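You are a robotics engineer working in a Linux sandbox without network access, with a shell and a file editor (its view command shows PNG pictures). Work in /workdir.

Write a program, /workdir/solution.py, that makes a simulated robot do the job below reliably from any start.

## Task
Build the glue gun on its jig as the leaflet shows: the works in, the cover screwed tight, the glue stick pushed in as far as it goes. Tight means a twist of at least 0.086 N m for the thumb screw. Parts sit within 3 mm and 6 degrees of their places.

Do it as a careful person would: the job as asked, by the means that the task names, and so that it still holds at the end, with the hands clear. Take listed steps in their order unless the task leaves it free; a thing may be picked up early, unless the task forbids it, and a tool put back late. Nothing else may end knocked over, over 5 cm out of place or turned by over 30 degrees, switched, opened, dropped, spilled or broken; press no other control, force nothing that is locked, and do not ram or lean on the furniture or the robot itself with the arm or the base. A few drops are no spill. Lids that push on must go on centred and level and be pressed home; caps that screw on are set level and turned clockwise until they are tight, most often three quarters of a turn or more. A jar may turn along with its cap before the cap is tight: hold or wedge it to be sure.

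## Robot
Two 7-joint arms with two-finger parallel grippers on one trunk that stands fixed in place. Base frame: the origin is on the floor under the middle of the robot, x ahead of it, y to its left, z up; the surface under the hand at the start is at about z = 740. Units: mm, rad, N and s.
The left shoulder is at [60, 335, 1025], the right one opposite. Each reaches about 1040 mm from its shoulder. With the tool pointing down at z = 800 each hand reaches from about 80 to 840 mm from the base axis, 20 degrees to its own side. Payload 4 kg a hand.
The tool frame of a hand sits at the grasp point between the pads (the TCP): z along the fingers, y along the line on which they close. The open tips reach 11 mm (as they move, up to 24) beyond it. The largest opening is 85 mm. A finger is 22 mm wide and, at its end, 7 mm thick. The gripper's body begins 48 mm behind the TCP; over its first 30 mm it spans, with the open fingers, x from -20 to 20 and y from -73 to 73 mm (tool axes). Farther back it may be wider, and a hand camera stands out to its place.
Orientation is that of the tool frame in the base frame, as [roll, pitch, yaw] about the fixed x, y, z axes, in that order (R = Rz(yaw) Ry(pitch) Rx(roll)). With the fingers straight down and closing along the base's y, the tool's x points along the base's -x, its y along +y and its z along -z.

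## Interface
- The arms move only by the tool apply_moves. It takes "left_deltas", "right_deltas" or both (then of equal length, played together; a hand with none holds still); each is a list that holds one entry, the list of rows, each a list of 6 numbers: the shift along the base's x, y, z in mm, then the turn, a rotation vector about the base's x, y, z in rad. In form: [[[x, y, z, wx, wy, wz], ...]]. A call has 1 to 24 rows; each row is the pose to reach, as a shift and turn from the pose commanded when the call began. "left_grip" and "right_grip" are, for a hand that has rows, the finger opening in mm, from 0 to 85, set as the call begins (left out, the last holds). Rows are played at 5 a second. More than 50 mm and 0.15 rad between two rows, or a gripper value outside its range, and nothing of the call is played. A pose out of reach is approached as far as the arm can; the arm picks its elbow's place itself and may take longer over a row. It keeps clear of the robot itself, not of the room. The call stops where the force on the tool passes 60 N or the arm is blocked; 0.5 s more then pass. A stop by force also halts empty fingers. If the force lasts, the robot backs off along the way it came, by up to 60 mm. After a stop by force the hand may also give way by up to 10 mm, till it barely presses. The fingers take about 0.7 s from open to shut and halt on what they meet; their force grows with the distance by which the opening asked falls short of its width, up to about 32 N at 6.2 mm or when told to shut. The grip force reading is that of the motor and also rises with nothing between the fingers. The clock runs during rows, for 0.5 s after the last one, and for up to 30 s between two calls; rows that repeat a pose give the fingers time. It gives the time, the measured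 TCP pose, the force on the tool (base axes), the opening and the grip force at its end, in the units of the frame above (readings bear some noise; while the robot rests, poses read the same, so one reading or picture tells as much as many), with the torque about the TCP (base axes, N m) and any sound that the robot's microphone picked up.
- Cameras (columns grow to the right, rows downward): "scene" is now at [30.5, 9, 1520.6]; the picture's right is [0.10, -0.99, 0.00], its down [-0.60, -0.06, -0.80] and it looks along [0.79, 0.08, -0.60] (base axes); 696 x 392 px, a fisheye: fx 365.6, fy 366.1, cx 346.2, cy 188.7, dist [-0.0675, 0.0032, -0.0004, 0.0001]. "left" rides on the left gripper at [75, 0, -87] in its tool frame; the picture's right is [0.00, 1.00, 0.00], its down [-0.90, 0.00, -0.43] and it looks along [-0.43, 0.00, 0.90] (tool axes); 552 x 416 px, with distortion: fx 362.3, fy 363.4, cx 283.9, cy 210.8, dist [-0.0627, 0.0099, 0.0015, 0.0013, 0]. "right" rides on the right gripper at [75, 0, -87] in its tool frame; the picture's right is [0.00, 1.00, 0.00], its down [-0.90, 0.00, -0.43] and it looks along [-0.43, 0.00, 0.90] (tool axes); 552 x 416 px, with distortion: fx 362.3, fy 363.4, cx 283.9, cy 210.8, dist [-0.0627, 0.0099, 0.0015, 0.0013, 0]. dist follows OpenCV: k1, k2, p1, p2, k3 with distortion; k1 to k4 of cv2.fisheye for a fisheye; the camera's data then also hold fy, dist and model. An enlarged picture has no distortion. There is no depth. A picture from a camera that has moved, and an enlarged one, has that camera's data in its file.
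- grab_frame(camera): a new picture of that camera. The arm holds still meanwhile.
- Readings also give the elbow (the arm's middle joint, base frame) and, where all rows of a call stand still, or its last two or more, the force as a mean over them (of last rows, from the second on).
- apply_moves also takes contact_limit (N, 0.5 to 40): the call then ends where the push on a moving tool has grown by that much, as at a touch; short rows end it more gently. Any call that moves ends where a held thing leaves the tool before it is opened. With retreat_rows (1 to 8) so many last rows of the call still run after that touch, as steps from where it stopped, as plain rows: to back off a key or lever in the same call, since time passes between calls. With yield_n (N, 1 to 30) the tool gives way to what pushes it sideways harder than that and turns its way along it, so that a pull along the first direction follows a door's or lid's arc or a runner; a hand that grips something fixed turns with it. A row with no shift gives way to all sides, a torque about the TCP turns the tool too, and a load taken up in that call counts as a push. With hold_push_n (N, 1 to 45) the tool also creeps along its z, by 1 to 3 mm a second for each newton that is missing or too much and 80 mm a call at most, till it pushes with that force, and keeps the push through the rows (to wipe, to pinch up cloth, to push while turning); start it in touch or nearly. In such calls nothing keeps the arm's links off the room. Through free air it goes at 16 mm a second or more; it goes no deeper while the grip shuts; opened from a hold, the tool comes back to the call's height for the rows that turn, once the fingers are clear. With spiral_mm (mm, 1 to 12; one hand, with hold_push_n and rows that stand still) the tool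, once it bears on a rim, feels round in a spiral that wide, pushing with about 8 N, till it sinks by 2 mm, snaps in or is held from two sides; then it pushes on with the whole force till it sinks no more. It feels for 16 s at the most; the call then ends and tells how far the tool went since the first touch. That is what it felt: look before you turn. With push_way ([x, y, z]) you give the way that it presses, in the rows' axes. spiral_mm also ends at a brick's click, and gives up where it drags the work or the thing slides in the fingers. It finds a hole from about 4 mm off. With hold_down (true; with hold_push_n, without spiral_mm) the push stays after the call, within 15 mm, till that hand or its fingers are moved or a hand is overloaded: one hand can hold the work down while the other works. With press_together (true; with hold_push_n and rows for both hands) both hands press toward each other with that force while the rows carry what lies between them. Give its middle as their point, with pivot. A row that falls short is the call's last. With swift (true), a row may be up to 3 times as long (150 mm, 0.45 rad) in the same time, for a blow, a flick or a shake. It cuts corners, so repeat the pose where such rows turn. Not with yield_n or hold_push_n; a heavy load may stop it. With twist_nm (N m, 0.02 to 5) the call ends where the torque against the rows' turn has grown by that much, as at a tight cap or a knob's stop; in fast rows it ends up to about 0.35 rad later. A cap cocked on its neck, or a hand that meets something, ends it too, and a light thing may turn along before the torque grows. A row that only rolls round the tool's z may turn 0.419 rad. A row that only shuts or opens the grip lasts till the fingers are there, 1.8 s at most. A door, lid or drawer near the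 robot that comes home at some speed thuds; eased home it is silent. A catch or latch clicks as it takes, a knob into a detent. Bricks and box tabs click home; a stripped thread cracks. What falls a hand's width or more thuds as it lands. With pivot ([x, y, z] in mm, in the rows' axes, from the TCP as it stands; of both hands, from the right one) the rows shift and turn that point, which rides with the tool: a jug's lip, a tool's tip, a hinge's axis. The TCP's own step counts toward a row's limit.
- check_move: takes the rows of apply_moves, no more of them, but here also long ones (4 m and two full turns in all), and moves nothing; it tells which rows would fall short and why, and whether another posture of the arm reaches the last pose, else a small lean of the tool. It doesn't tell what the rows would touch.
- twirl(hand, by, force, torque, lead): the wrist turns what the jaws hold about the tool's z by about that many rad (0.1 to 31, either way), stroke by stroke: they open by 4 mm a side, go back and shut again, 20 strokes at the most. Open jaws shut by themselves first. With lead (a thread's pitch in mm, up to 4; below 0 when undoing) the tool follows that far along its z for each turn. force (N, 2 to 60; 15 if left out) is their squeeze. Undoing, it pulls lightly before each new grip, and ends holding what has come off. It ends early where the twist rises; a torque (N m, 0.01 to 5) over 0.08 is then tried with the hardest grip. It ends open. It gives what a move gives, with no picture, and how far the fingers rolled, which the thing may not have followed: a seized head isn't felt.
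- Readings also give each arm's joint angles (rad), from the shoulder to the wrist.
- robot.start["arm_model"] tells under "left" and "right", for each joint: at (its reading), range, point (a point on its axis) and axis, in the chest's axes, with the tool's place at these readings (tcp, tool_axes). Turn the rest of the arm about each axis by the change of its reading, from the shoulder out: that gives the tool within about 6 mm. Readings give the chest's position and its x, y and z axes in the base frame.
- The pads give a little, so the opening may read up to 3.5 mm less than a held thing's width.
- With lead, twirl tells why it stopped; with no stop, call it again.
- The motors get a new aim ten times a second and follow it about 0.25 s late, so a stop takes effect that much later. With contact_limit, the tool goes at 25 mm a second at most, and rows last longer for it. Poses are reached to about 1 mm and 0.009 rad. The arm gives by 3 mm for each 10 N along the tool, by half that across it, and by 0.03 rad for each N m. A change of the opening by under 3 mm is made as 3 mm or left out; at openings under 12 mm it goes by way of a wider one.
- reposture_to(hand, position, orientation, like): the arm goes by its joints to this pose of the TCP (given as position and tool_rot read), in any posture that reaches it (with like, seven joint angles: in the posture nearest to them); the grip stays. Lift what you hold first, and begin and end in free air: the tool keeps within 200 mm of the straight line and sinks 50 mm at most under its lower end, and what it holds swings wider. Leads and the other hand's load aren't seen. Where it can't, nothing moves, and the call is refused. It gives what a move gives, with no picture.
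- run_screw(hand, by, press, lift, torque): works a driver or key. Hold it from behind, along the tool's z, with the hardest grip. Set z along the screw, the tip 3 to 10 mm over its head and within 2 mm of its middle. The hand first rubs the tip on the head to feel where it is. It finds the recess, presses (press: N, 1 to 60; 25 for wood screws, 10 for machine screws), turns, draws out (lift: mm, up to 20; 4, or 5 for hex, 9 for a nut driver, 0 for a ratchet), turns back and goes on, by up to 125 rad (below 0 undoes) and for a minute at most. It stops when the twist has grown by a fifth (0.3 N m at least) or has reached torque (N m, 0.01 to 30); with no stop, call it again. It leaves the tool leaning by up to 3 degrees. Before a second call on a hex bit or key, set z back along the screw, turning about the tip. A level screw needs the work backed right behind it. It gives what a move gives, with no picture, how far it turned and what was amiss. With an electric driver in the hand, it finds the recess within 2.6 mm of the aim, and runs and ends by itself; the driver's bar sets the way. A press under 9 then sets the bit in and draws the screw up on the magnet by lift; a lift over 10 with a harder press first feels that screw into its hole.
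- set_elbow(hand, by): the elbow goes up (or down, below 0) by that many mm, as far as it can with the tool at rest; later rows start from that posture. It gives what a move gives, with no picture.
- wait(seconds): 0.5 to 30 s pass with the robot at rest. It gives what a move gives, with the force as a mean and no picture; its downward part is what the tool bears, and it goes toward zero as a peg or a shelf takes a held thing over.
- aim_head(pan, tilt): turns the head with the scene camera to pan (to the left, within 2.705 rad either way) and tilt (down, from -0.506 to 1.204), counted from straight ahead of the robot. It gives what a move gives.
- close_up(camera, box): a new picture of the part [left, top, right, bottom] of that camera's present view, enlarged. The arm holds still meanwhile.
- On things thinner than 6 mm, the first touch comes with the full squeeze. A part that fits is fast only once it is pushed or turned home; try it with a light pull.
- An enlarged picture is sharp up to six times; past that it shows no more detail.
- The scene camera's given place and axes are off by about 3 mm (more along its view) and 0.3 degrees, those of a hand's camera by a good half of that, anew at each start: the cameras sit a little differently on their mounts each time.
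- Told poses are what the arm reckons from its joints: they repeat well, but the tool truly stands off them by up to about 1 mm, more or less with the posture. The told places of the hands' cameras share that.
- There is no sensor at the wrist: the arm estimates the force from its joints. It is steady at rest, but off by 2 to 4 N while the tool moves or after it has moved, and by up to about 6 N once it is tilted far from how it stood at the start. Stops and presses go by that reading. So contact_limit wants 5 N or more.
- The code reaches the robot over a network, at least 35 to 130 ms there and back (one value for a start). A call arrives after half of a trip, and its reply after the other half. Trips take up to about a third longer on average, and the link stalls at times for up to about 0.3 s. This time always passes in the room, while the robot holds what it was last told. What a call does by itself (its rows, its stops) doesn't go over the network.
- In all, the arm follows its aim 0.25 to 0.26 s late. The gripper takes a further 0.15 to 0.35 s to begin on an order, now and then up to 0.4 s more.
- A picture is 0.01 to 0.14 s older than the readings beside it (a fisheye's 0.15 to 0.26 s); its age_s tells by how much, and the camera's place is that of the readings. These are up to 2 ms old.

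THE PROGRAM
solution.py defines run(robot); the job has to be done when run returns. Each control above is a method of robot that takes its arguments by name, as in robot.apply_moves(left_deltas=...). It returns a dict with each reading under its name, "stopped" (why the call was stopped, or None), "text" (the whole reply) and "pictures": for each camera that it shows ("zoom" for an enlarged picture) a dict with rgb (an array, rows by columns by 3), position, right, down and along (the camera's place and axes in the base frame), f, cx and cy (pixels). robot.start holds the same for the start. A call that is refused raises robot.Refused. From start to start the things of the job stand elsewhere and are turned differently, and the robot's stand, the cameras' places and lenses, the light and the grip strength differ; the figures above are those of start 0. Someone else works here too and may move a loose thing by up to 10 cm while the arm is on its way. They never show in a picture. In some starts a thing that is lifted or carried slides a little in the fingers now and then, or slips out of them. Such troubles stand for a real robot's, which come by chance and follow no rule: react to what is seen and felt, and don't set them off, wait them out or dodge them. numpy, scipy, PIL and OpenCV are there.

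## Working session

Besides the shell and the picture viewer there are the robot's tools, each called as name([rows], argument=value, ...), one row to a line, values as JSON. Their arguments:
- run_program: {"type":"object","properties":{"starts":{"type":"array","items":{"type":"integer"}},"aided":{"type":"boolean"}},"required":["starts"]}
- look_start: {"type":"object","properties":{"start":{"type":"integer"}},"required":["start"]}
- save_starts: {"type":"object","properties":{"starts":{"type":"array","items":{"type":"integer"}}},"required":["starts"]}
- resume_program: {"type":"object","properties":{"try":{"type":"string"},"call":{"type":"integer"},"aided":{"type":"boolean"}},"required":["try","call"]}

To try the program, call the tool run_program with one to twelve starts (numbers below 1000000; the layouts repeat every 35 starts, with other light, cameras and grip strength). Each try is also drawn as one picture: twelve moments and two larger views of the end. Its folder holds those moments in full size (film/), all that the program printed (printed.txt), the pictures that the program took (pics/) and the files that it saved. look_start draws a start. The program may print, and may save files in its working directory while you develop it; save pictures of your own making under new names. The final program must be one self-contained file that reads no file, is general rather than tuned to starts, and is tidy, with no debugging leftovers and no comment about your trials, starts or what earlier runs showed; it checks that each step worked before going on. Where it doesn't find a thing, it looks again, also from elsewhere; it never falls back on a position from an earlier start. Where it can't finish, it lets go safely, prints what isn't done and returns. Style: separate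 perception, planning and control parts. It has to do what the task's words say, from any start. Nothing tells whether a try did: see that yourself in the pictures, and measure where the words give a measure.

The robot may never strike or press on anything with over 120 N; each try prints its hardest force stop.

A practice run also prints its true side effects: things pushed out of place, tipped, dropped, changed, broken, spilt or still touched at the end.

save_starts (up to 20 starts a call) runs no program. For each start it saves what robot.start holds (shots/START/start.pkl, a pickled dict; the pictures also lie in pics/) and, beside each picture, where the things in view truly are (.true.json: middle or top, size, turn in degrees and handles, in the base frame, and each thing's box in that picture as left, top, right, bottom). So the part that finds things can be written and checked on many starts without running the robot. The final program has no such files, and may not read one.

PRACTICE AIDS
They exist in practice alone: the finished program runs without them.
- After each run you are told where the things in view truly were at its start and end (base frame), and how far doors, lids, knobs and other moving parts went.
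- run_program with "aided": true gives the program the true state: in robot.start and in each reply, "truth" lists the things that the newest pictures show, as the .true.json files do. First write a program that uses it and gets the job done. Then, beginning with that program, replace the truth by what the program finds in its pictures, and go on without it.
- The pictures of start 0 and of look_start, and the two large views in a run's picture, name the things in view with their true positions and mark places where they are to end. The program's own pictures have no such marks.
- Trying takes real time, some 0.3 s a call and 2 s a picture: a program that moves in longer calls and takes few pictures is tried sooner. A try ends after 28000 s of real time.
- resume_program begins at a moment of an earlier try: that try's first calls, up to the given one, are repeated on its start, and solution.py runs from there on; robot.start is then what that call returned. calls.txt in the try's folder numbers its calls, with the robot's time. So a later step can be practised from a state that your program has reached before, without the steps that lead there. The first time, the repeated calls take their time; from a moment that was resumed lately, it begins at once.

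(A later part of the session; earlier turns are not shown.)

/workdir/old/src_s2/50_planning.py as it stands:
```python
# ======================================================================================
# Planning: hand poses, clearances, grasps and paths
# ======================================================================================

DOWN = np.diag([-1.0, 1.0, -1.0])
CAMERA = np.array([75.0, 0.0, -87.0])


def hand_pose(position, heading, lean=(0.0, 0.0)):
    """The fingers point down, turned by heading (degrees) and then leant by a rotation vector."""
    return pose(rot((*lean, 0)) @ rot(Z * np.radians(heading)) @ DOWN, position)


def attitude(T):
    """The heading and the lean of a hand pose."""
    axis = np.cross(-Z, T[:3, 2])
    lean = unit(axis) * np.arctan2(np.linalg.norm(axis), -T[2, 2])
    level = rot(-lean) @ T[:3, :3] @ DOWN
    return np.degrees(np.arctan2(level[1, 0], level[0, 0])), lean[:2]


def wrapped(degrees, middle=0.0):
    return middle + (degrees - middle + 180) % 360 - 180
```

```bash
cd /workdir && cat src/40_survey.py
```

```text
# ======================================================================================
# Perception: where the things are
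# ======================================================================================


class Thing:
    """One of the things of the job, and the pose in which it was last seen."""

    def __init__(self, name, kind):
        self.name, self.kind, self.shape = name, kind, kind.shape
        self.pose, self.sure, self.placed = None, False, False
        self.guesses = []

    @property
    def centre(self):
        return apply(self.pose, self.shape.centre)

    def overlaps(self, shape, T):
        """Whether a good part of the main body of the shape at T lies inside this thing."""
        body = shape.points[shape.owner[shape.edge] == 0]
        core = apply(inverse(self.pose) @ T, 0.6 * body[::3] + 0.4 * shape.solids[0].centre)
        return (np.min([s.distance(core) for s in self.shape.solids], axis=0) < 1).mean() > 0.25


class World:
    def __init__(self):
        self.things = {name: Thing(name, KINDS[name]) for name in KINDS if name != "screw"}
        self.screws = [Thing(f"screw {i + 1}", KINDS["screw"]) for i in range(len(BOSSES))]
        self.things.update({screw.name: screw for screw in self.screws})
        self.clutter = []

    def __getitem__(self, name):
        return self.things[name]

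    @property
    def uppermost(self):
        """The half of the gun that can be seen from above."""
        return self["cover" if self["cover"].placed else "housing"]

    @property
    def middle(self):
        """The middle of the work place."""
        jig = self["jig"].pose
        return np.array([620, 0, JIG_TOP]) if jig is None else apply(jig, JIG_MIDDLE)

    def in_reach(self, point):
        return 280 < point[0] < 900 and abs(point[1] - self.middle[1]) < 490

    def known(self, *left_out):
        return [t for t in self.things.values() if t.pose is not None and t not in left_out]

    def bodies(self, *left_out):
        return [(t.shape, t.pose) for t in self.known(*left_out)] + self.clutter

    def near(self, point, radius, *left_out):
        return [t for t in self.known(*left_out)
                if np.linalg.norm(apply(t.pose, t.shape.points) - point, axis=1).min() < radius]

    def taken(self, shape, T, *left_out):
        """Whether a small thing at T would lie inside another."""
        return any(t.overlaps(shape, T) for t in self.known(*left_out)
                   if t.name not in ("housing", "leaflet"))

    def threaded(self, T):
        """Whether the stick, lying at T, runs into the opening in the gun's rear."""
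        x, y, z = apply(inverse(T) @ self["housing"].pose, (REAR_WALL, 0, BORE))
        return np.hypot(y, z) < 5 and abs(x) < 100

    def move(self, thing, T):
        """Note a new pose of a thing; the housing and what is fitted to it move as one."""
        change = T @ np.linalg.inv(thing.pose)
        together = [t for t in self.known() if t.placed]
        for t in together if thing.placed else [thing]:
            t.pose = change @ t.pose
        if thing.placed and max(gap(self["jig"].pose, self["housing"].pose)) > 3:
            self["jig"].pose = self["housing"].pose

    def blockers(self, thing, point):
        """What may hide a thing that lies at the point; whatever it stands on is sunk a little."""
        return [(t.shape, moved(t.pose, -0.8 * Z * (t.name in FIXTURES)), 0.0)
                for t in self.near(point, thing.shape.reach + 25, thing)]


class Relief:
    """How high things reach above each spot of the table, with a margin around them."""

    CORNER, CELL, CELLS = np.array([200, -650]), 0.5, (1400, 2600)

    def __init__(self, bodies, margin):
        solids = [(apply(T, s.corners), s.radius + margin) for shape, T in bodies for s in shape.solids
                  if shape is not KINDS["leaflet"].shape]
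        ring = circle((0, 0, 0), Z, 2, 12)[:, :2]
        self.heights = np.full(self.CELLS[::-1], TABLE + margin, np.float32)
        for corners, radius in sorted(solids, key=lambda solid: solid[0][:, 2].max() + solid[1]):
            grown = (corners[:, None, :2] + ring * radius).reshape(-1, 2)
            hull = cv2.convexHull(np.round((grown - self.CORNER) / self.CELL).astype(np.int32))
            cv2.fillConvexPoly(self.heights, hull, corners[:, 2].max() + radius)

    @classmethod
    def cells(cls, points):
        x, y = (np.clip((points[..., i] - cls.CORNER[i]) / cls.CELL + 0.5, 0, cls.CELLS[i] - 1)
                .astype(np.int32) for i in (0, 1))
        return y * cls.CELLS[0] + x

    def under(self, points):
        return self.heights.take(self.cells(points))

    def settled(self, kind, T, eye):
        """The pose at which a thing that looks like T from the eye lies on something."""
        ray = apply(T, kind.shape.centre) - eye
        for floor in (COVER_TOP + JIG_TOP, *FLOORS):
            T = moved(T, ray * (floor - kind.shape.base(T)) / ray[2])
            borne = abs(self.under(apply(T, kind.shape.points)) - floor) < 2
            if borne.mean() > 2.5 / max(kind.shape.reach, 20):
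                break
        return T


def find_large(thing, floor, spots, span, rivals, world, wide, look):
    """Find a large thing within span of the spots but off its rivals, and measure it enlarged."""
    kind, best, results = thing.kind, [], []
    shunned = [t.centre for t in world.known() if t.name in rivals]
    found = [(score, T) for spot in spots
             for score, T in match(kind, [wide], spot, span, [floor], attitudes(kind, wide.cell))
             if all(np.linalg.norm(apply(T, kind.shape.centre) - point) > 90 for point in shunned)]
    for score, T in sorted(found, key=lambda item: -item[0]):
        if score > 0.6 * max(item[0] for item in found) and all(max(gap(T, P)) > 20 for P in best):
            best.append(T)
    for T in best[:3] + thing.guesses[:1]:
        centre = apply(T, kind.shape.centre)
        view, others = look(centre, 1.15 * kind.shape.reach), world.blockers(thing, centre)
        flat, ray = refine(kind, T, [view], 12, 3, 4, others), centre - view.eye
        share, length = evidence(kind.shape, flat, [view], others)
        results.append((length, moved(flat, ray * (floor - kind.shape.bottom(flat)) / ray[2])))
        if share < 0.45 and thing.name not in FIXTURES:
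            T = match(kind, [Cues(view, centre, 2.5)], centre, 35, FLOORS[::2], leanings(T))[0][1]
            T = fit(kind.shape, T, [view], (8, 8, 8, 0.1, 0.1, 0.1), (4, *FAR_REACHES))
            results.append((evidence(kind.shape, T, [view])[1], T))
    thing.guesses = [T for length, T in sorted(results, key=lambda item: -item[0]) if length > 0]
    thing.pose = next(iter(thing.guesses), None)


def find_fixtures(world, wide, look):
    """Find the housing on its jig, the cover, the boards and the leaflet."""
    cues = Cues(wide, wide.cast(wide.middle, TABLE), 4.0)

    def search(name, floor, rivals, spots=None, span=40):
        if world[name].pose is None:
            if spots is None:
                spots = [spot for _, spot in cues.spots(KINDS[name], floor) if world.in_reach(spot)]
            find_large(world[name], floor, spots, span, rivals, world, cues, look)

    search("housing", JIG_TOP, ["cover"])
    if world["jig"].pose is None:
        world["jig"].pose = world["housing"].pose
    everywhere = np.array(list(itertools.product((460, 700), range(-480, 481, 240), [BOARD_TOP])))
    search("cover", BOARD_TOP, ["housing"], everywhere, 124)
    search("right board", TABLE, ["jig", "left board"])
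    search("left board", TABLE, ["jig", "right board"])
    search("leaflet", TABLE, [], [world.middle + (260, 0, 100)], 160)


def find_clutter(world, wide):
    """Mounds that stand for the large things on the table that are no part of the job."""
    cell, mounds = 5.0, []
    points = np.stack(np.meshgrid(np.arange(330, 950, cell), np.arange(-700, 700, cell), TABLE), -1)[:, :, 0]
    covered = colour_maps(wide.sample(wide.light, points))["table"] < 0.3
    known = [(t.shape, t.pose, 8.0) for t in world.known()]
    covered &= wide.sees(points.reshape(-1, 3), known).reshape(covered.shape)
    depth = cell * cv2.distanceTransform(covered.astype(np.uint8), cv2.DIST_L2, 5)
    for least, rim, height in ((35, 35, 50), (45, 20, 125)):
        count, labels = cv2.connectedComponents((depth > least).astype(np.uint8))
        for k in range(1, count):
            grown = (points[labels == k][:, None] + circle((0, 0, 0), Z, 2 * rim, 8)).reshape(-1, 3)[:, :2]
            mound = prism(grown[ConvexHull(grown).vertices], TABLE, TABLE + height, "table")
            mounds.append((Shape([mound], (), 1000), np.eye(4)))
    return mounds


def sightings(world, parts, views):
    """Scored poses of whatever looks like one of the parts, by its colours and then its edges."""
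    bodies, found = world.bodies(*parts), []
    relief = Relief(bodies, 0.0)
    hiding = [(t.shape, t.pose, -1.0) for t in world.known(*parts)
              if t.name in ("leaflet", "cover", "housing")]
    cues = [Cues(view, view.cast(view.size / 2, BOARD_TOP), 1.2, bodies) for view in views]
    for kind, count in Counter(part.kind for part in parts).items():
        likely = [(9.0, apply(world["right board"].pose, CRADLE))] * (kind.name == "stick")
        spots = [(response, spot, c) for c in cues
                 for response, spot in c.spots(kind, BOARD_TOP) + likely
                 if world.in_reach(spot) and relief.under(spot) < CRUISE - 25
                 and c.view.frames(spot) and c.view is min(views, key=lambda v: v.off_centre(spot))]
        for _, spot, c in sorted(spots, key=lambda item: -item[0])[:4 + 3 * count]:
            span = 8 + 0.5 * kind.shape.reach
            for _, T in match(kind, [c], spot, span, [BOARD_TOP], attitudes(kind, c.cell))[:2]:
                T = relief.settled(kind, T, c.view.eye)
                T = fit(kind.shape, T, [c.view], (2, 2, 0.01, 1e-4, 1e-4, 0.1), (2, 1.5, 1, 1))
                if world.in_reach(apply(T, kind.shape.centre)):
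                    found.append((c.votes(kind.shape, T, hiding).item(), kind, T))
    return [item for item in found if item[0] > 0.5 * item[1].shape.reach]


def find_parts(world, parts, batches):
    """Give each of the parts its likeliest poses in batches of views; no two share a place."""
    found = [item for views in batches for item in sightings(world, parts, views)]
    for part in parts:
        part.pose, part.sure, part.guesses = None, False, []
    for score, kind, T in sorted(found, key=lambda item: -item[0]):
        if not world.taken(kind.shape, T):
            wanted = [part for part in parts if part.kind is kind]
            for part in [part for part in wanted if part.pose is None][:1] or wanted:
                if all(gap(T, P)[0] > 12 for P in part.guesses):
                    part.guesses.append(T)
                    part.pose = part.guesses[0]
    find_parts.found = found


def colour_share(shape, T, cues, others):
    """The share of a shape's outline that has its colour on the inside."""
    shares = []
    for c in cues:
        trace = Trace(c.view, shape, T, others)
        inside = np.round(c.place(trace.points - 1.5 * trace.side)).astype(int) + c.BORDER
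        tints = np.array([c.layer(s.colour) for s in shape.solids])[trace.owner]
        shares.extend(c.maps[tints, inside[:, 1], inside[:, 0]][trace.outline])
    return np.mean(shares) if shares else 0.0


def flattened(kind, T):
    """The pose near T in which a part could rest on a flat top."""
    ups = np.array([(T @ S)[:3, :3] @ rest[2, :3] for S in kind.symmetries for rest in kind.rests])
    centre = apply(T, kind.shape.centre)
    return shift(*centre) @ tipped(ups[ups[:, 2].argmax()], Z) @ shift(*-centre) @ T


def seatings(world, part):
    """The poses near a part's last one in which the gun holds it: on a pin, in a hole or a bore."""
    poses = []
    if part.name == "trigger":
        poses = [seat_of("trigger") @ turn(Z, angle) @ part.kind.rests[0] for angle in range(-28, 29, 4)]
    elif part.name == "stick" and world["cover"].placed:
        poses = [stick_at(tip, droop) for tip in np.arange(STICK_HOME, REAR_WALL, 7)
                 for droop in ((0, 2.2, 4.4, 6.6) if tip > 30 else (0,))]
    elif part.kind.name == "screw" and world["cover"].placed:
        poses = [screw_at(boss, rise) for boss in BOSSES for rise in (0, 1.5, 3, THREAD, 7, 9.5)]
    poses = [world["housing"].pose @ T for T in poses]
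    return [T for T in poses
            if np.linalg.norm(apply(T, part.shape.centre) - part.centre) < 12 + part.shape.reach]


def measure_part(world, part, views):
    """The pose of a part that lies near its last one, however it is turned; None if it is gone.

    Of the poses that explain the pictures about equally well, a seated one, a flat one and the
    one in which the part was left are preferred; one that leans on nothing is unlikely.
    """
    kind, shape, spot, large = part.kind, part.shape, part.centre, part.shape.reach > 60
    around, others = world.near(spot, 70, part), world.blockers(part, spot)
    known = [(t.shape, t.pose) for t in around if t.placed or t.name in FIXTURES]
    span, bottom, results = 13 + shape.reach / 5, shape.bottom(part.pose), []
    relief = Relief([(t.shape, t.pose) for t in around], 1.5)

    def note(T, odds, seated=False):
        share, length = evidence(shape, T, views, others)
        distance, angle = gap(kind.nearest(T, part.pose), part.pose)
        expected = seated or part.sure and distance < 4 and angle < 25
        results.append(((length + 10) * odds * (1 + 0.2 * expected), share, expected, T))

    def consider(T, flat, reaches=FAR_REACHES if shape.reach > 25 else NEAR_REACHES):
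        T = fit(shape, T, views, (3, 3, 3, *[1e-3 if flat else 0.15] * 2, 0.15), reaches, others, 0.4)
        note(T, 1.12 if flat else 1.0 if np.ptp(relief.under(apply(T, shape.points))) > 2 else 0.8)

    for seat in seatings(world, part):
        T = fit(shape, seat, views, (max(0.2, shape.reach / 25 - 1), 0.2, 0.5, 0.004, 0.004, 0.04),
                FAR_REACHES if large else NEAR_REACHES, others, 0.4,
                world["housing"].pose[:3, :3])
        seated = part.name != "stick" or world.threaded(T)
        note(T, 1.25 if seated else 1.0, seated)
    shut_in, best = results and part.name in WORKS and world["cover"].placed, part.pose
    for leaning in (False, True):
        cell = np.clip(shape.reach / 24, 0.8, 1.6) * (1.5 if leaning else 1)
        cues = [Cues(view, spot, cell, known) for view in views]
        if shut_in:
            break
        floors = np.arange(max(TABLE - 3, bottom - 0.8 * span), bottom + 0.8 * span, cell)
        turned = leanings(best) if leaning and large else attitudes(kind, cell, leaning)
        found = match(kind, cues, spot, span, floors, turned, () if leaning else others)
        for T in [T for _, T in found] + [part.pose if leaning else flattened(kind, part.pose)]:
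            consider(T, not leaning)
        for *_, T in sorted(results, key=lambda result: -result[0])[:2]:
            consider(T, False)
            consider(flattened(kind, results[-1][-1]), True, NEAR_REACHES[-3:])
        _, share, _, T = max(results, key=lambda result: result[0])
        if share > 0.6:
            break
        best = T if large else found[0][1]
        spot, span = apply(best, shape.centre), max(9, shape.reach / 4)
        bottom = shape.bottom(best) - 12 * large
    _, share, expected, T = max(results, key=lambda result: result[0])
    glossy = kind.name == "cover" or kind.name == "screw" and world.uppermost in around
    colour = max(colour_share(shape, T, cues, others), 0.38 * glossy) + 0.2 * expected
    part.quality = share, colour, leaning
    taken = not large and not expected and world.taken(shape, T, part)
    there = share > 0.3 and colour > 0.25 and share + colour > 0.85
    return kind.rolled(T) if there and not taken else None


def lying_flat(world, part):
    """The part's pose set flat on the floor under it, if that is how it lies."""
    T = flattened(part.kind, part.pose)
    under = Relief(world.bodies(part), 0.0).under(apply(T, part.shape.points))
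    drop = min([floor - part.shape.base(T) for floor in FLOORS if (abs(under - floor) < 1).any()],
               key=abs, default=np.inf)
    level = gap(T, part.pose)[1] < max(1.0, 40 / part.shape.reach)
    return moved(T, drop * Z) if level and abs(drop) < 2.6 else None


def remeasure_around(world, part, views):
    """Correct the poses of the loose things near a part from views of it."""
    for thing in world.near(part.centre, part.shape.reach + 30, part):
        if not thing.placed and thing.name not in ("jig", "housing", "leaflet"):
            others = world.blockers(thing, part.centre)
            T = fit(thing.shape, thing.pose, views, (2, 2, 0.5, 0.002, 0.002, 2 / thing.shape.reach),
                    FAR_REACHES, others, 0.4)
            share, length = evidence(thing.shape, T, views, others)
            if share > 0.45 and length > max(15, evidence(thing.shape, thing.pose, views, others)[1]):
                thing.pose = T


def measure_held(part, hand, view, doubt):
    """The pose of a part that the hand holds; it may have turned or slid between the pads."""
    shape, pads = part.shape, apply(hand, (0, 0, tip_depth(0) - 6))
    lever = max(shape.reach / 20, 1)

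    def best(starts, spread):
        poses = [fit(shape, T, [view], spread, NEAR_REACHES, axes=hand[:3, :3]) for T in starts]
        return max([(*evidence(shape, T, [view]), T) for T in poses], key=lambda result: result[1])

    swivels = (0, 4, -4, 8, -8) if part.name == "trigger" else (0,)
    firm = best([part.pose @ turn(Z, angle) for angle in swivels],
                (0.8, 0.8, 0.4, 0.02 / lever, 0.03 / lever, 0.03))
    starts, poor = [firm[2]], firm[0] < (0.7 if doubt else 0.52)
    upright = unit(np.cross(hand[:3, 1], pads - view.eye))
    for distance, angle in itertools.product(range(-9, 10, 3), (-18, 0, 18)) if poor else ():
        swung = shift(*pads) @ turn(hand[:3, 1], angle / lever) @ shift(*-pads) @ firm[2]
        starts.append(moved(swung, distance * upright))
    slid = best(starts, (3, 0.8, 3, 0.02 / lever, 0.15 / lever, 0.03))
    part.quality = firm[:2], slid[:2]
    return slid[2] if slid[0] > max(0.45, firm[0] + 0.1) and slid[1] > 1.2 * firm[1] + 4 else firm[2]


def remeasure_anchor(world, anchor, point, views):
    """Correct the pose of a flat thing of known height from views of the place at a point.

    The views are then corrected in turn; returns by how much they were raised.
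    """
    shape, height = anchor.shape, anchor.pose[2, 3]
    others = [(t.shape, t.pose, 0.5) for t in world.near(point, 110, anchor)
              if t.shape.bottom(t.pose) > shape.bottom(anchor.pose) + 1 and t.name != "leaflet"]

    def rated(T):
        return (*evidence(shape, T, views, others), T)

    def fitted(offset, reaches):
        return rated(fit(shape, moved(anchor.pose, offset), views, (1, 1, 1, 0.001, 0.001, 0.01),
                         reaches, others, 0.4 * (len(views) - 1)))

    def better(old, *new):
        return max([old] + [item for item in new if item[0] > old[0] + 0.03], key=lambda r: r[1])

    best = fitted(0 * Z, NEAR_REACHES)
    if best[0] < 0.75:
        best = better(best, *(fitted(offset, NEAR_REACHES[2:]) for offset in circle(0 * Z, Z, 4, 6)))
    if best[0] < 0.55:
        best = better(best, rated(refine(anchor.kind, anchor.pose, views, 6, 1.5, 1, others)))
    if best[0] < 0.45 and len(views) > 1:
        far = rated(refine(anchor.kind, anchor.pose, views, 45, 9, 1, others))
        best = better(best, far) if far[0] > 0.5 and far[1] > 120 else best
    share, length, T = best
    anchor.quality = share, length
    if share < 0.3:
        return 0.0
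    world.move(anchor, moved(levelled(T), Z * (height - T[2, 3])))
    for view in views:
        seen = fit(shape, T, [view], (0.4, 0.4, 0.2, 1e-4, 1e-4, 0.002), (0.6, 0.4, 0.3), others)
        view.pose = anchor.pose @ inverse(seen) @ view.pose
    return height - T[2, 3]


def knurl_phase(view, top):
    """How the 18 lobes of a screw's head stand, as a complex number; top is its upper middle."""
    angle = np.linspace(0, 2 * np.pi, 360, endpoint=False)
    ring = np.c_[np.cos(angle), np.sin(angle), 0 * angle]
    points = np.array([top + radius * ring - depth * Z
                       for radius, depth in ((7.2, 0), (7.6, 0.4), (7.9, 1), (7.9, 3), (7.9, 5))])
    tone = np.log(view.sample(view.light, points) + 0.01)
    tone -= gaussian_filter1d(tone, 12, axis=1, mode="wrap")
    return np.einsum("rac,a->rc", tone, np.exp(18j * angle)).ravel() / len(angle)


def alike(first, second):
    """1 if the lobes stand the same in two pictures, -1 if they have turned by half a lobe."""
    return np.vdot(first, second).real / (np.linalg.norm(first) * np.linalg.norm(second) + 1e-12)
```

```bash
cd /workdir && cat src/50_planning.py
```

```text
# ======================================================================================
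# Planning: postures, clearances, grasps, transfers and routes
# ======================================================================================

DOWN = np.diag([-1.0, 1.0, -1.0])
CAMERA = np.array([75.0, 0.0, -87.0])
SIGNS = {"left": 1, "right": -1}
SHOULDER = np.array([60.0, 330.0, 1025.0])
UPPER_ARM, FOREARM, WRIST, LONGEST = 420.8, 314.4, 309.5, 722.0
CRUISE, ELBOW_ROOM, CROSSING = 812.0, 700.0, 310.0


def hand_pose(position, heading, lean=(0.0, 0.0)):
    """The fingers point down, turned by heading (degrees) and then leant by a rotation vector."""
    return pose(rot((*lean, 0)) @ rot(Z * np.radians(heading)) @ DOWN, position)


def attitude(T):
    """The heading and the lean of a hand pose."""
    lean = rot_vector(tipped(-Z, T[:3, 2])[:3, :3])
    level = rot(-lean) @ T[:3, :3] @ DOWN
    return np.degrees(np.arctan2(level[1, 0], level[0, 0])), lean[:2]


def arm_line(side, poses):
    """The vectors from the shoulder to the wrist."""
    return poses[..., :3, 3] - WRIST * poses[..., :3, 2] - SHOULDER * (1, SIGNS[side], 1)


def elbow_circle(line):
    """The middle and the radius of the circle on which the elbow may lie, from the shoulder."""
    stretch = np.linalg.norm(line, axis=-1, keepdims=True)
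    along = (UPPER_ARM ** 2 - FOREARM ** 2 + stretch ** 2) / (2 * stretch)
    return along * unit(line), np.sqrt(np.maximum(UPPER_ARM ** 2 - along ** 2, 1))


def posture(side, poses):
    """The arm's stretch and the wrist's roll, bend and twist (degrees) at hand poses."""
    line = arm_line(side, poses)
    ahead, (middle, radius) = unit(line), elbow_circle(line)
    up = unit(Z - ahead * ahead[..., 2:])
    swivel = np.radians(25)
    aside = np.cos(swivel) * up + np.sin(swivel) * SIGNS[side] * np.cross(up, ahead)
    forearm = unit(line - middle - radius * aside)
    x, y, z = np.einsum("...ij,...i->j...", poses[..., :3, :3], forearm)
    hinges = unit(np.cross(aside, ahead)) * unit(np.cross(forearm, poses[..., :3, 2]))
    angles = np.arctan2(y, x), np.arccos(z.clip(-1, 1)), np.arccos(hinges.sum(-1).clip(-1, 1))
    return np.linalg.norm(line, axis=-1), *np.degrees(angles)


def sprawl(side, poses):
    """How far to its own side of the robot's middle the elbow or the wrist may get."""
    line = arm_line(side, poses) * (1, SIGNS[side], 1)
    middle, radius = elbow_circle(line)
    elbow = middle[..., 1] + radius[..., 0] * np.sqrt(1 - unit(line)[..., 1] ** 2)
    return SHOULDER[1] + np.maximum(elbow, line[..., 1])


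def skin(boxes, spacing, length):
    """Points on the front of boxes and on the foremost length of their sides."""
    points = []
    for xs, ys, zs in boxes:
        zs = max(zs[0], zs[1] - length), zs[1]
        ticks = [np.linspace(a, b, int(np.ceil((b - a) / spacing)) + 1) for a, b in (xs, ys, zs)]
        x, y, z = np.meshgrid(*ticks)
        outer = np.isin(x, xs) | (z == zs[1]) | (np.isin(y, ys) & (z == zs[0]))
        points.append(np.c_[x[outer], y[outer], z[outer]])
    return np.vstack(points)


@lru_cache(maxsize=None)
def hand_skin(width, opening):
    """Points on the finger tips, and on the rest of the hand."""
    boxes = finger_boxes(width, opening)
    return (np.vstack([skin(boxes[:2], 2.8, 14), skin(boxes[2:6], 4.0, 8)]),
            np.vstack([skin(boxes[6:], 14, 14), skin(BODY_BOXES[:3], 24, 48),
                       skin(BODY_BOXES[3:], 55, 110)]))


class Ground:
    """What the arms must keep clear of: the things on the table, and the room beside it."""

    def __init__(self, world, *left_out):
        leaflet, self.middle = world["leaflet"].pose, world.middle
        self.sheet = None if leaflet is None else leaflet @ turn(Y, LEAFLET_LEAN) @ shift(-4)
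        self.reliefs = [Relief(world.bodies(*left_out), margin) for margin in (0.3, 1.5, 4.0, 8.0)]

    def strain(self, side, poses):
        """What it costs the arm to hold the hand poses: infinite beyond its range."""
        stretch, roll, bend, twist = posture(side, poses)
        aside = sprawl(side, poses) - SIGNS[side] * self.middle[1]
        over, cost = SIGNS[side] * (self.middle[1] - poses[..., 1, 3]), 0.0
        for value, easy, limit in ((stretch, 690, LONGEST), (-stretch, -380, -280),
                                   (abs(roll), 135, 163), (bend, 95, 108), (-bend, -40, -25),
                                   (twist, 85, 115), (aside, ELBOW_ROOM - 40, ELBOW_ROOM),
                                   (over, CROSSING - 70, CROSSING)):
            share = np.maximum(value - easy, 0) / (limit - easy)
            cost = cost + np.where(share > 1, np.inf, 3 * share ** 2)
        return cost

    def leeway(self, points):
        """How far the last axis of points stays in front of the leaflet."""
        if self.sheet is None:
            return np.full(points.shape[:-2], np.inf)
        return ((self.sheet[:3, 3] - points) @ self.sheet[:3, 0]).min(-1)

    def headroom(self, points):
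        """How far the last axis of points stays above the height for travel."""
        return (points[..., 2] - np.maximum(CRUISE, self.reliefs[-1].under(points) + 8)).min(-1)

    def cramp(self, poses, width, opening):
        """What it costs that the hand comes near things: infinite where it would touch them."""
        cost = np.zeros(len(poses))
        for outline, prices in zip(hand_skin(width, opening),
                                   ((np.inf, 5.0, 0.8, 0.2), (np.inf, np.inf, 6.0, 2.0))):
            for first in range(0, len(poses), 1000):
                points = apply_all(poses[first:first + 1000], outline)
                cells, part = Relief.cells(points), cost[first:first + 1000]
                for relief, price in zip(self.reliefs, prices):
                    part[(points[..., 2] < relief.heights.take(cells)).any(1)] += price
                leeway = self.leeway(points)
                part += np.where(leeway < 6, np.inf, np.interp(leeway, (6, 22), (4, 0)))
        return cost


def backed(poses, distance):
    """Hand poses drawn back as steeply as can be without moving across the pads."""
    pads = poses[..., :3, 1]
    result = poses.copy()
    result[..., :3, 3] += distance * unit(Z - pads * pads[..., 2:])
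    return result


Grasps = namedtuple("Grasps", "poses widths costs")


@lru_cache(maxsize=None)
def grasps_of(kind):
    """The hand poses, in a part's frame, that hold it; those on a small patch cost more."""
    poses, widths, costs = [], [], []
    ticks = np.array(list(itertools.product(np.linspace(-1, 1, 13), [0], np.linspace(-1, 1, 13))))
    for grip, angle in itertools.product(kind.grips, range(0, 360, 5)):
        frame = grip.frame @ turn(Y, angle)
        patch = apply(turn(Y, -angle), ticks * (grip.patch[0], 0, grip.patch[1]))
        body = apply(inverse(frame), kind.shape.points)
        wide = body[abs(body[:, 1]) > grip.width / 2 + 0.5]
        for bite, aside in itertools.product((3, 4.5, 6, 8, 11, 14), (0, 3.5, -3.5, 7, -7, 10, -10)):
            tip = patch[:, 2].min() + bite
            held = patch[(patch[:, 2] <= tip) & (abs(patch[:, 0] - aside) <= 11)]
            if len(held) < 12 or tip - held[:, 2].min() < 2.5 or tip - body[:, 2].min() > 55:
                continue
            if ((wide[:, 2] < tip + 0.8) & (abs(wide[:, 0] - aside) < 11.8)).any():
                continue
            spread = np.linalg.norm(held.std(0))
            inset = min(tip - held[:, 2].mean(), 11 - abs(held[:, 0].mean() - aside))
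            for flip in (0, 180):
                poses.append(frame @ shift(aside, 0, tip - tip_depth(grip.width)) @ turn(Z, flip))
                widths.append(grip.width)
                costs.append((3 / spread) ** 2 + (2.5 / inset) ** 2 + abs(aside) / 14)
    poses = np.array(poses)
    fingerprint = (kind.symmetries[:, None] @ poses * np.log(np.arange(2, 18)).reshape(4, 4))
    distinct = np.unique(fingerprint.sum((2, 3)).min(0).round(5), return_index=True)[1]
    return Grasps(poses[distinct], np.array(widths)[distinct], np.array(costs)[distinct])


def opening_for(width, tight):
    """How wide the fingers open around a part."""
    return max(width + (3.5 if tight else 7), 12.5)


def aversion(poses, failures):
    """What it costs that hand poses are like ones that have failed."""
    like = np.c_[np.full((4, 3), 0.3), [25] * 4]
    return sum(12 * (abs(poses - failed) < like).all((-2, -1)) for failed in failures)


def holding_costs(kind, stations, ground, tight, shunned):
    """The cost, by arm, symmetry and grasp, of holding a part at all of the stations."""
    grasps = grasps_of(kind)
    total = np.zeros((len(SIGNS), len(kind.symmetries), len(grasps.poses)), np.float32)
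    for T in stations:
        poses = (T @ kind.symmetries)[:, None] @ grasps.poses
        tilt = np.degrees(np.arccos(np.clip(-poses[..., 2, 2], -1, 1)))
        slant = np.degrees(np.arcsin(np.clip(abs(poses[..., 2, 1]), 0, 1)))
        total += np.where((tilt < 57) & (slant < 46),
                          (tilt / (22 if tight else 40)) ** 2 + (slant / 18) ** 2, np.inf)
        for side, costs in zip(SIGNS, total):
            left = np.isfinite(costs)
            costs[left] += ground.strain(side, shift(z=20) @ poses[left])
            costs += aversion(poses, shunned[side])
        for width in np.unique(grasps.widths):
            left = np.isfinite(total).any(0) & (grasps.widths == width)
            opening = opening_for(width, tight)
            total[:, left] += ground.cramp(poses[left], width, opening)
            left &= np.isfinite(total).any(0) & (slant > 8)
            total[:, left] += ground.cramp(backed(poses[left], 8), width, opening) / 2
    return total


# A place: poses that a held part must reach, the thing they are tied to, the arms that may serve.
Place = namedtuple("Place", "poses anchor sides", defaults=[None, tuple(SIGNS)])
# The part lies at start; the hand holds it by grasp (in its frame) and takes it to end.
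Transfer = namedtuple("Transfer", "side width opening grasp start end anchor final cost")


def plan_transfer(kind, T, goal, stages, ground, busy_side, shunned, tight=False):
    """The first move on the best way to a goal, which may lead over stages for a new grip."""
    grasps, detour = grasps_of(kind), 9.0
    take = holding_costs(kind, [T], ground, tight, shunned)
    first = take.min(1) + grasps.costs + np.array([[1.0 * (side != busy_side)] for side in SIGNS])
    places, tables, onward = [goal], [holding_costs(kind, goal.poses, ground, True, shunned)], [0.0]
    tables[0][[side not in goal.sides for side in SIGNS]] = np.inf
    if (first + tables[0].min(1)).min() > 1.6 * detour:
        places += stages
        tables += [holding_costs(kind, stage.poses, ground, False, shunned) for stage in stages]
        held = np.array([table.min(1) for table in tables])
        steps = np.array([(held + grasps.costs + row).min((1, 2)) for row in held]) + detour
        onward = np.r_[0, np.full(len(stages), np.inf)]
        for _ in range(4):
            onward = np.minimum(onward, (steps + onward).min(1))
    totals = np.array([first + table.min(1) + rest for table, rest in zip(tables, onward)])
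    if not np.isfinite(totals.min()):
        return None if tight else plan_transfer(kind, T, goal, stages, ground, busy_side, shunned, True)
    end, arm, g = np.unravel_index(totals.argmin(), totals.shape)
    return Transfer(list(SIGNS)[arm], grasps.widths[g], opening_for(grasps.widths[g], tight), grasps.poses[g],
                    T @ kind.symmetries[take[arm, :, g].argmin()],
                    places[end].poses[0] @ kind.symmetries[tables[end][arm, :, g].argmin()],
                    places[end].anchor, end == 0, totals.min())


def plan_scoop(part, ground, busy_side, shunned):
    """A rough grip across a part that no proper one reaches, wherever the fingers fit beside it."""
    points, middle = apply(part.pose, part.shape.points), apply(part.pose, part.shape.solids[0].centre)
    best = None
    for heading, tilt in itertools.product(range(0, 360, 10), (0, 15, -15, 30, -30)):
        T = hand_pose(middle, heading) @ turn(Y, tilt)
        x, y, _ = apply(inverse(T), points).T
        y = y[abs(x) < 19]
        width = 2 * np.ceil(np.ptp(y) / 2)
        if width < 75:
            poses = np.array([T @ shift(aside, (y.min() + y.max()) / 2, bite - tip_depth(width))
                              for aside in (0, 3.5, -3.5, 7, -7) for bite in (6, 4, 2)])
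            costs = ground.cramp(poses, width, width + 4) + np.tile([0, 1, 3], 5)
            costs += np.repeat([0, 1, 1, 3, 3], 3) + (tilt / 20) ** 2 + width / 10
            for side in SIGNS:
                cost = (costs + ground.strain(side, shift(z=20) @ poses) + (side != busy_side)
                        + aversion(poses, shunned[side]))
                if cost.min() < (best.cost if best else np.inf):
                    grasp = inverse(part.pose) @ poses[cost.argmin()]
                    best = Transfer(side, width, width + 4, grasp, part.pose, None, None, False,
                                    cost.min())
    return best


def free_spot(world, part):
    """A bare spot of the table that both hands reach, well away from its edge."""
    spots = np.array(list(itertools.product((370, 410, 450), range(-200, 201, 50), [TABLE])))
    taken = np.vstack([apply(T, shape.points) for shape, T in world.bodies(part)])
    room = np.linalg.norm(spots[:, None, :2] - taken[:, :2], axis=2).min(1)
    drawback = abs(spots - (450, 0, 0)) @ (0.3, 0.1, 0)
    return spots[np.argmax(np.minimum(room, 60 + part.shape.reach) - drawback)]


def plan_rest(world, part, side, in_hand, width):
    """The pose in which a held part can be set down on a free spot without turning it over."""
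    ground, spot, yaws = Ground(world, part), free_spot(world, part), np.arange(-180, 180, 15)
    poses = np.array([part.kind.resting(shift(*spot) @ turn(Z, yaw) @ moved(part.pose, -part.centre),
                                        TABLE) for yaw in yaws])
    hands = shift(z=15) @ poses @ inverse(in_hand)
    cost = np.minimum(ground.cramp(hands, width, width + 15), 30) + ground.strain(side, hands)
    return poses[np.argmin(cost + abs(yaws) / 90)]


def stages_for(world, part):
    """Places at which a part can be set down and gripped anew."""
    kind, spot, poses = part.kind, free_spot(world, part), []
    for rest, yaw in itertools.product(kind.rests, range(0, 360, 45)):
        T = shift(*spot) @ turn(Z, yaw) @ rest @ shift(*-kind.shape.centre)
        T = kind.resting(T, TABLE)
        if kind.shape.base(T) < TABLE + 3 and all(gap(kind.nearest(T, P), P)[1] > 5 for P in poses):
            poses.append(T)
    stages = [Place([T]) for T in poses]
    if kind.name == "screw":
        board = world["right board"]
        holes = [board.pose @ shift(x, y, RACK_TOP + HEAD / 2 + LET_GO) for x, y in RACK_HOLES]
        stages += [Place([T], board) for T in holes if not world.near(T[:3, 3], 12, board, part)]
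    return stages


def plan_press(point, ground, sides, shunned_way=0 * Z):
    """The arm and the hand pose with which the shut finger tips reach a point from above.

    The first of the sides is preferred, and so is a hand that keeps out of the shunned way.
    """
    pads, poses, options = pad_shape(0).corners, [], []
    for heading, tilt in itertools.product(range(0, 360, 10), (0, 12, -12, 24, -24)):
        T = hand_pose((0, 0, 0), heading) @ turn(Y, tilt)
        tips = apply(T, pads)
        poses.append(moved(T, point - tips[tips[:, 2] < tips[:, 2].min() + 0.01].mean(0)))
    poses = np.array(poses)
    intrusion = ((apply_all(poses, hand_skin(0, 0)[1]) - point) @ shunned_way).max(1)
    for rank, side in enumerate(sides):
        cost = ground.strain(side, poses) + ground.cramp(moved(poses, 3.5 * Z), 0, 0)
        cost += 40 * (1 + poses[:, 2, 2]) + intrusion / 8
        options.append((cost.min() + 2 * rank, side, poses[cost.argmin()]))
    return min(options, key=lambda option: option[0])[1:]


class Search:
    """Where an opening may lie, as odds over level offsets; each miss rules some of them out.

    A picture tells least along its line of sight, so the search reaches farthest that way.
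    """

    def __init__(self, sight, entry):
        self.spots, aims = (np.array(list(itertools.product(ticks, ticks, [0])))
                            for ticks in (np.arange(-5, 5.1, 0.25), np.arange(-4, 4.1)))
        self.aims, self.entry, along = list(aims), entry, unit(sight * (1, 1, 0))
        self.odds = (1 + (self.spots @ along / 2.4) ** 2
                     + (self.spots @ np.cross(Z, along) / 1.6) ** 2) ** -3

    def around(self, offset, radius, blur=0.15):
        return expit((radius - np.linalg.norm(self.spots - offset, axis=1)) / blur)

    def next_aim(self):
        chances = [self.odds @ self.around(aim, self.entry.play) for aim in self.aims]
        return self.aims.pop(np.argmax(chances))

    def missed(self, offset, caught):
        close = self.around(offset, self.entry.catch, 0.3)
        self.odds *= 1.05 - self.around(offset, self.entry.play)
        self.odds *= 0.08 + close if caught else 1.25 - close


# The hand turns a screw about its upright axis through sweep degrees, beginning at the pose first.
Strokes = namedtuple("Strokes", "side first sweep tilt")


def plan_strokes(point, ground, busy_side):
    """The best way to turn the head of the screw that sits in the cover at a point."""
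    pads, step, best, most = pad_shape(16).corners, 5, None, 0.0
    for side, tilt in itertools.product(SIGNS, (0, 10, -10, 19, -19, 28, -28, 36, -36)):
        T = hand_pose((0, 0, 0), 0) @ turn(Y, tilt)
        T = moved(T, -apply(T, (-4 * np.sign(tilt), 0, tip_depth(16) - 5)))
        T = moved(T, Z * (2 - apply(T, pads)[:, 2].min()))
        poses = np.array([shift(*point) @ turn(Z, -angle) @ T for angle in range(0, 360, step)])
        cost = np.tile(ground.strain(side, poses) + np.where(ground.cramp(poses, 16, 25) < 12, 0, np.inf), 2)
        for count in range(7, 36):
            worst = sliding_window_view(cost, count).max(1)
            sweep = step * (count - 1)
            merit = (sweep / (sweep + 90) * (1 if tilt else 1.5)
                     / (1 + worst.min() / 8 + abs(tilt) / 100 + 0.1 * (side != busy_side)))
            if merit > most:
                best, most = Strokes(side, poses[worst.argmin() % len(poses)], sweep, tilt), merit
    return best


def plan_view(side, start, point, distance, eyes, ground, axis=0 * Z):
    """A hand pose near start that shows the point from another side than the earlier eyes do.

    For a long, thin thing only the sides around its axis count.
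    """
    outward = np.cross(unit(arm_line(side, hand_pose(point, 0)) * (1, 1, 0)), Z)[:2]
    poses = []
    for heading, lean, angle in itertools.product(range(0, 360, 15), np.radians([-15, 0, 15, 30]),
                                                  np.radians([18, 28, 38])):
        T = hand_pose((0, 0, 0), heading, lean * outward)
        sight = CAMERA + distance * np.array([-np.sin(angle), 0, np.cos(angle)])
        poses.append(moved(T, point - apply(T, sight)))
    poses = np.array(poses)
    rays = unit(poses[:, :3, :3] @ CAMERA + poses[:, :3, 3] - point)
    points = apply_all(poses, np.vstack(hand_skin(85, 85)))
    cost = ground.strain(side, poses) + ((np.degrees(np.arccos(rays[:, 2])) - 30) / 12) ** 2
    cost += abs(posture(side, poses)[1] - posture(side, start)[1]) / 90 + 8 * (1 + poses[:, 2, 2])
    sideways = np.eye(3) - np.outer(axis, axis)
    for eye in eyes:
        apart = np.degrees(np.arccos((unit(rays @ sideways) @ unit(sideways @ (eye - point))).clip(-1, 1)))
        cost += (np.maximum(42 - apart, 0) / 10) ** 2
    cost[(ground.headroom(points) < -6) | (ground.leeway(points) < 20)] = np.inf
    return poses[cost.argmin()], cost.min()


def line(start, goal, step):
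    """Evenly spaced poses on the straight way to the goal."""
    way = difference(goal, start)
    count = int(np.ceil(max(np.linalg.norm(way[:3]) / step, np.linalg.norm(way[3:]) / 0.135, 0.1)))
    return [nudged(start, way * (i + 1) / count) for i in range(count)]


def swing(side, roll, start, goal):
    """Poses from start to goal, turning whichever way keeps the wrist's roll in its range."""
    ends = [np.r_[T[:3, 3], np.hstack(attitude(T))] for T in (start, goal)]
    options = []
    for extra in (0, 360, -360):
        change = ends[1] - ends[0]
        change[3] = wrapped(change[3]) + extra
        angle = abs(np.radians(change[3])) + np.linalg.norm(change[4:])
        count = int(np.ceil(max(np.linalg.norm(change[:3]) / 42, angle / 0.13, 0.1)))
        states = ends[0] + change * np.linspace(0, 1, count + 1)[:, None]
        poses = np.array([hand_pose(s[:3], s[3], s[4:]) for s in states])
        rolls = np.unwrap(np.r_[roll, posture(side, poses)[1]], period=360)
        options.append((max(abs(rolls[-1]), 180) + 0.1 * abs(change[3]), poses))
    return min(options, key=lambda option: option[0])[1]


def plan_route(side, roll, start, goal, outline, ground):
    """Poses that lead up, across and down; outline has points of the hand and of its load."""
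    def cleared(T):
        T = moved(T, Z * max(0, -ground.headroom(apply(T, outline))))
        T = moved(T, -X * max(0, 15 - ground.leeway(apply(T, outline))))
        reach = arm_line(side, T)
        return moved(T, -unit(reach * (1, 1, 0)) * max(0, np.linalg.norm(reach) - LONGEST))

    corners = [start, *map(cleared, swing(side, roll, cleared(start), cleared(goal))), goal]
    return [T for A, B in zip(corners, corners[1:]) if max(gap(A, B)) > 1e-3
            for T in line(A, B, 48)] + [goal]
```

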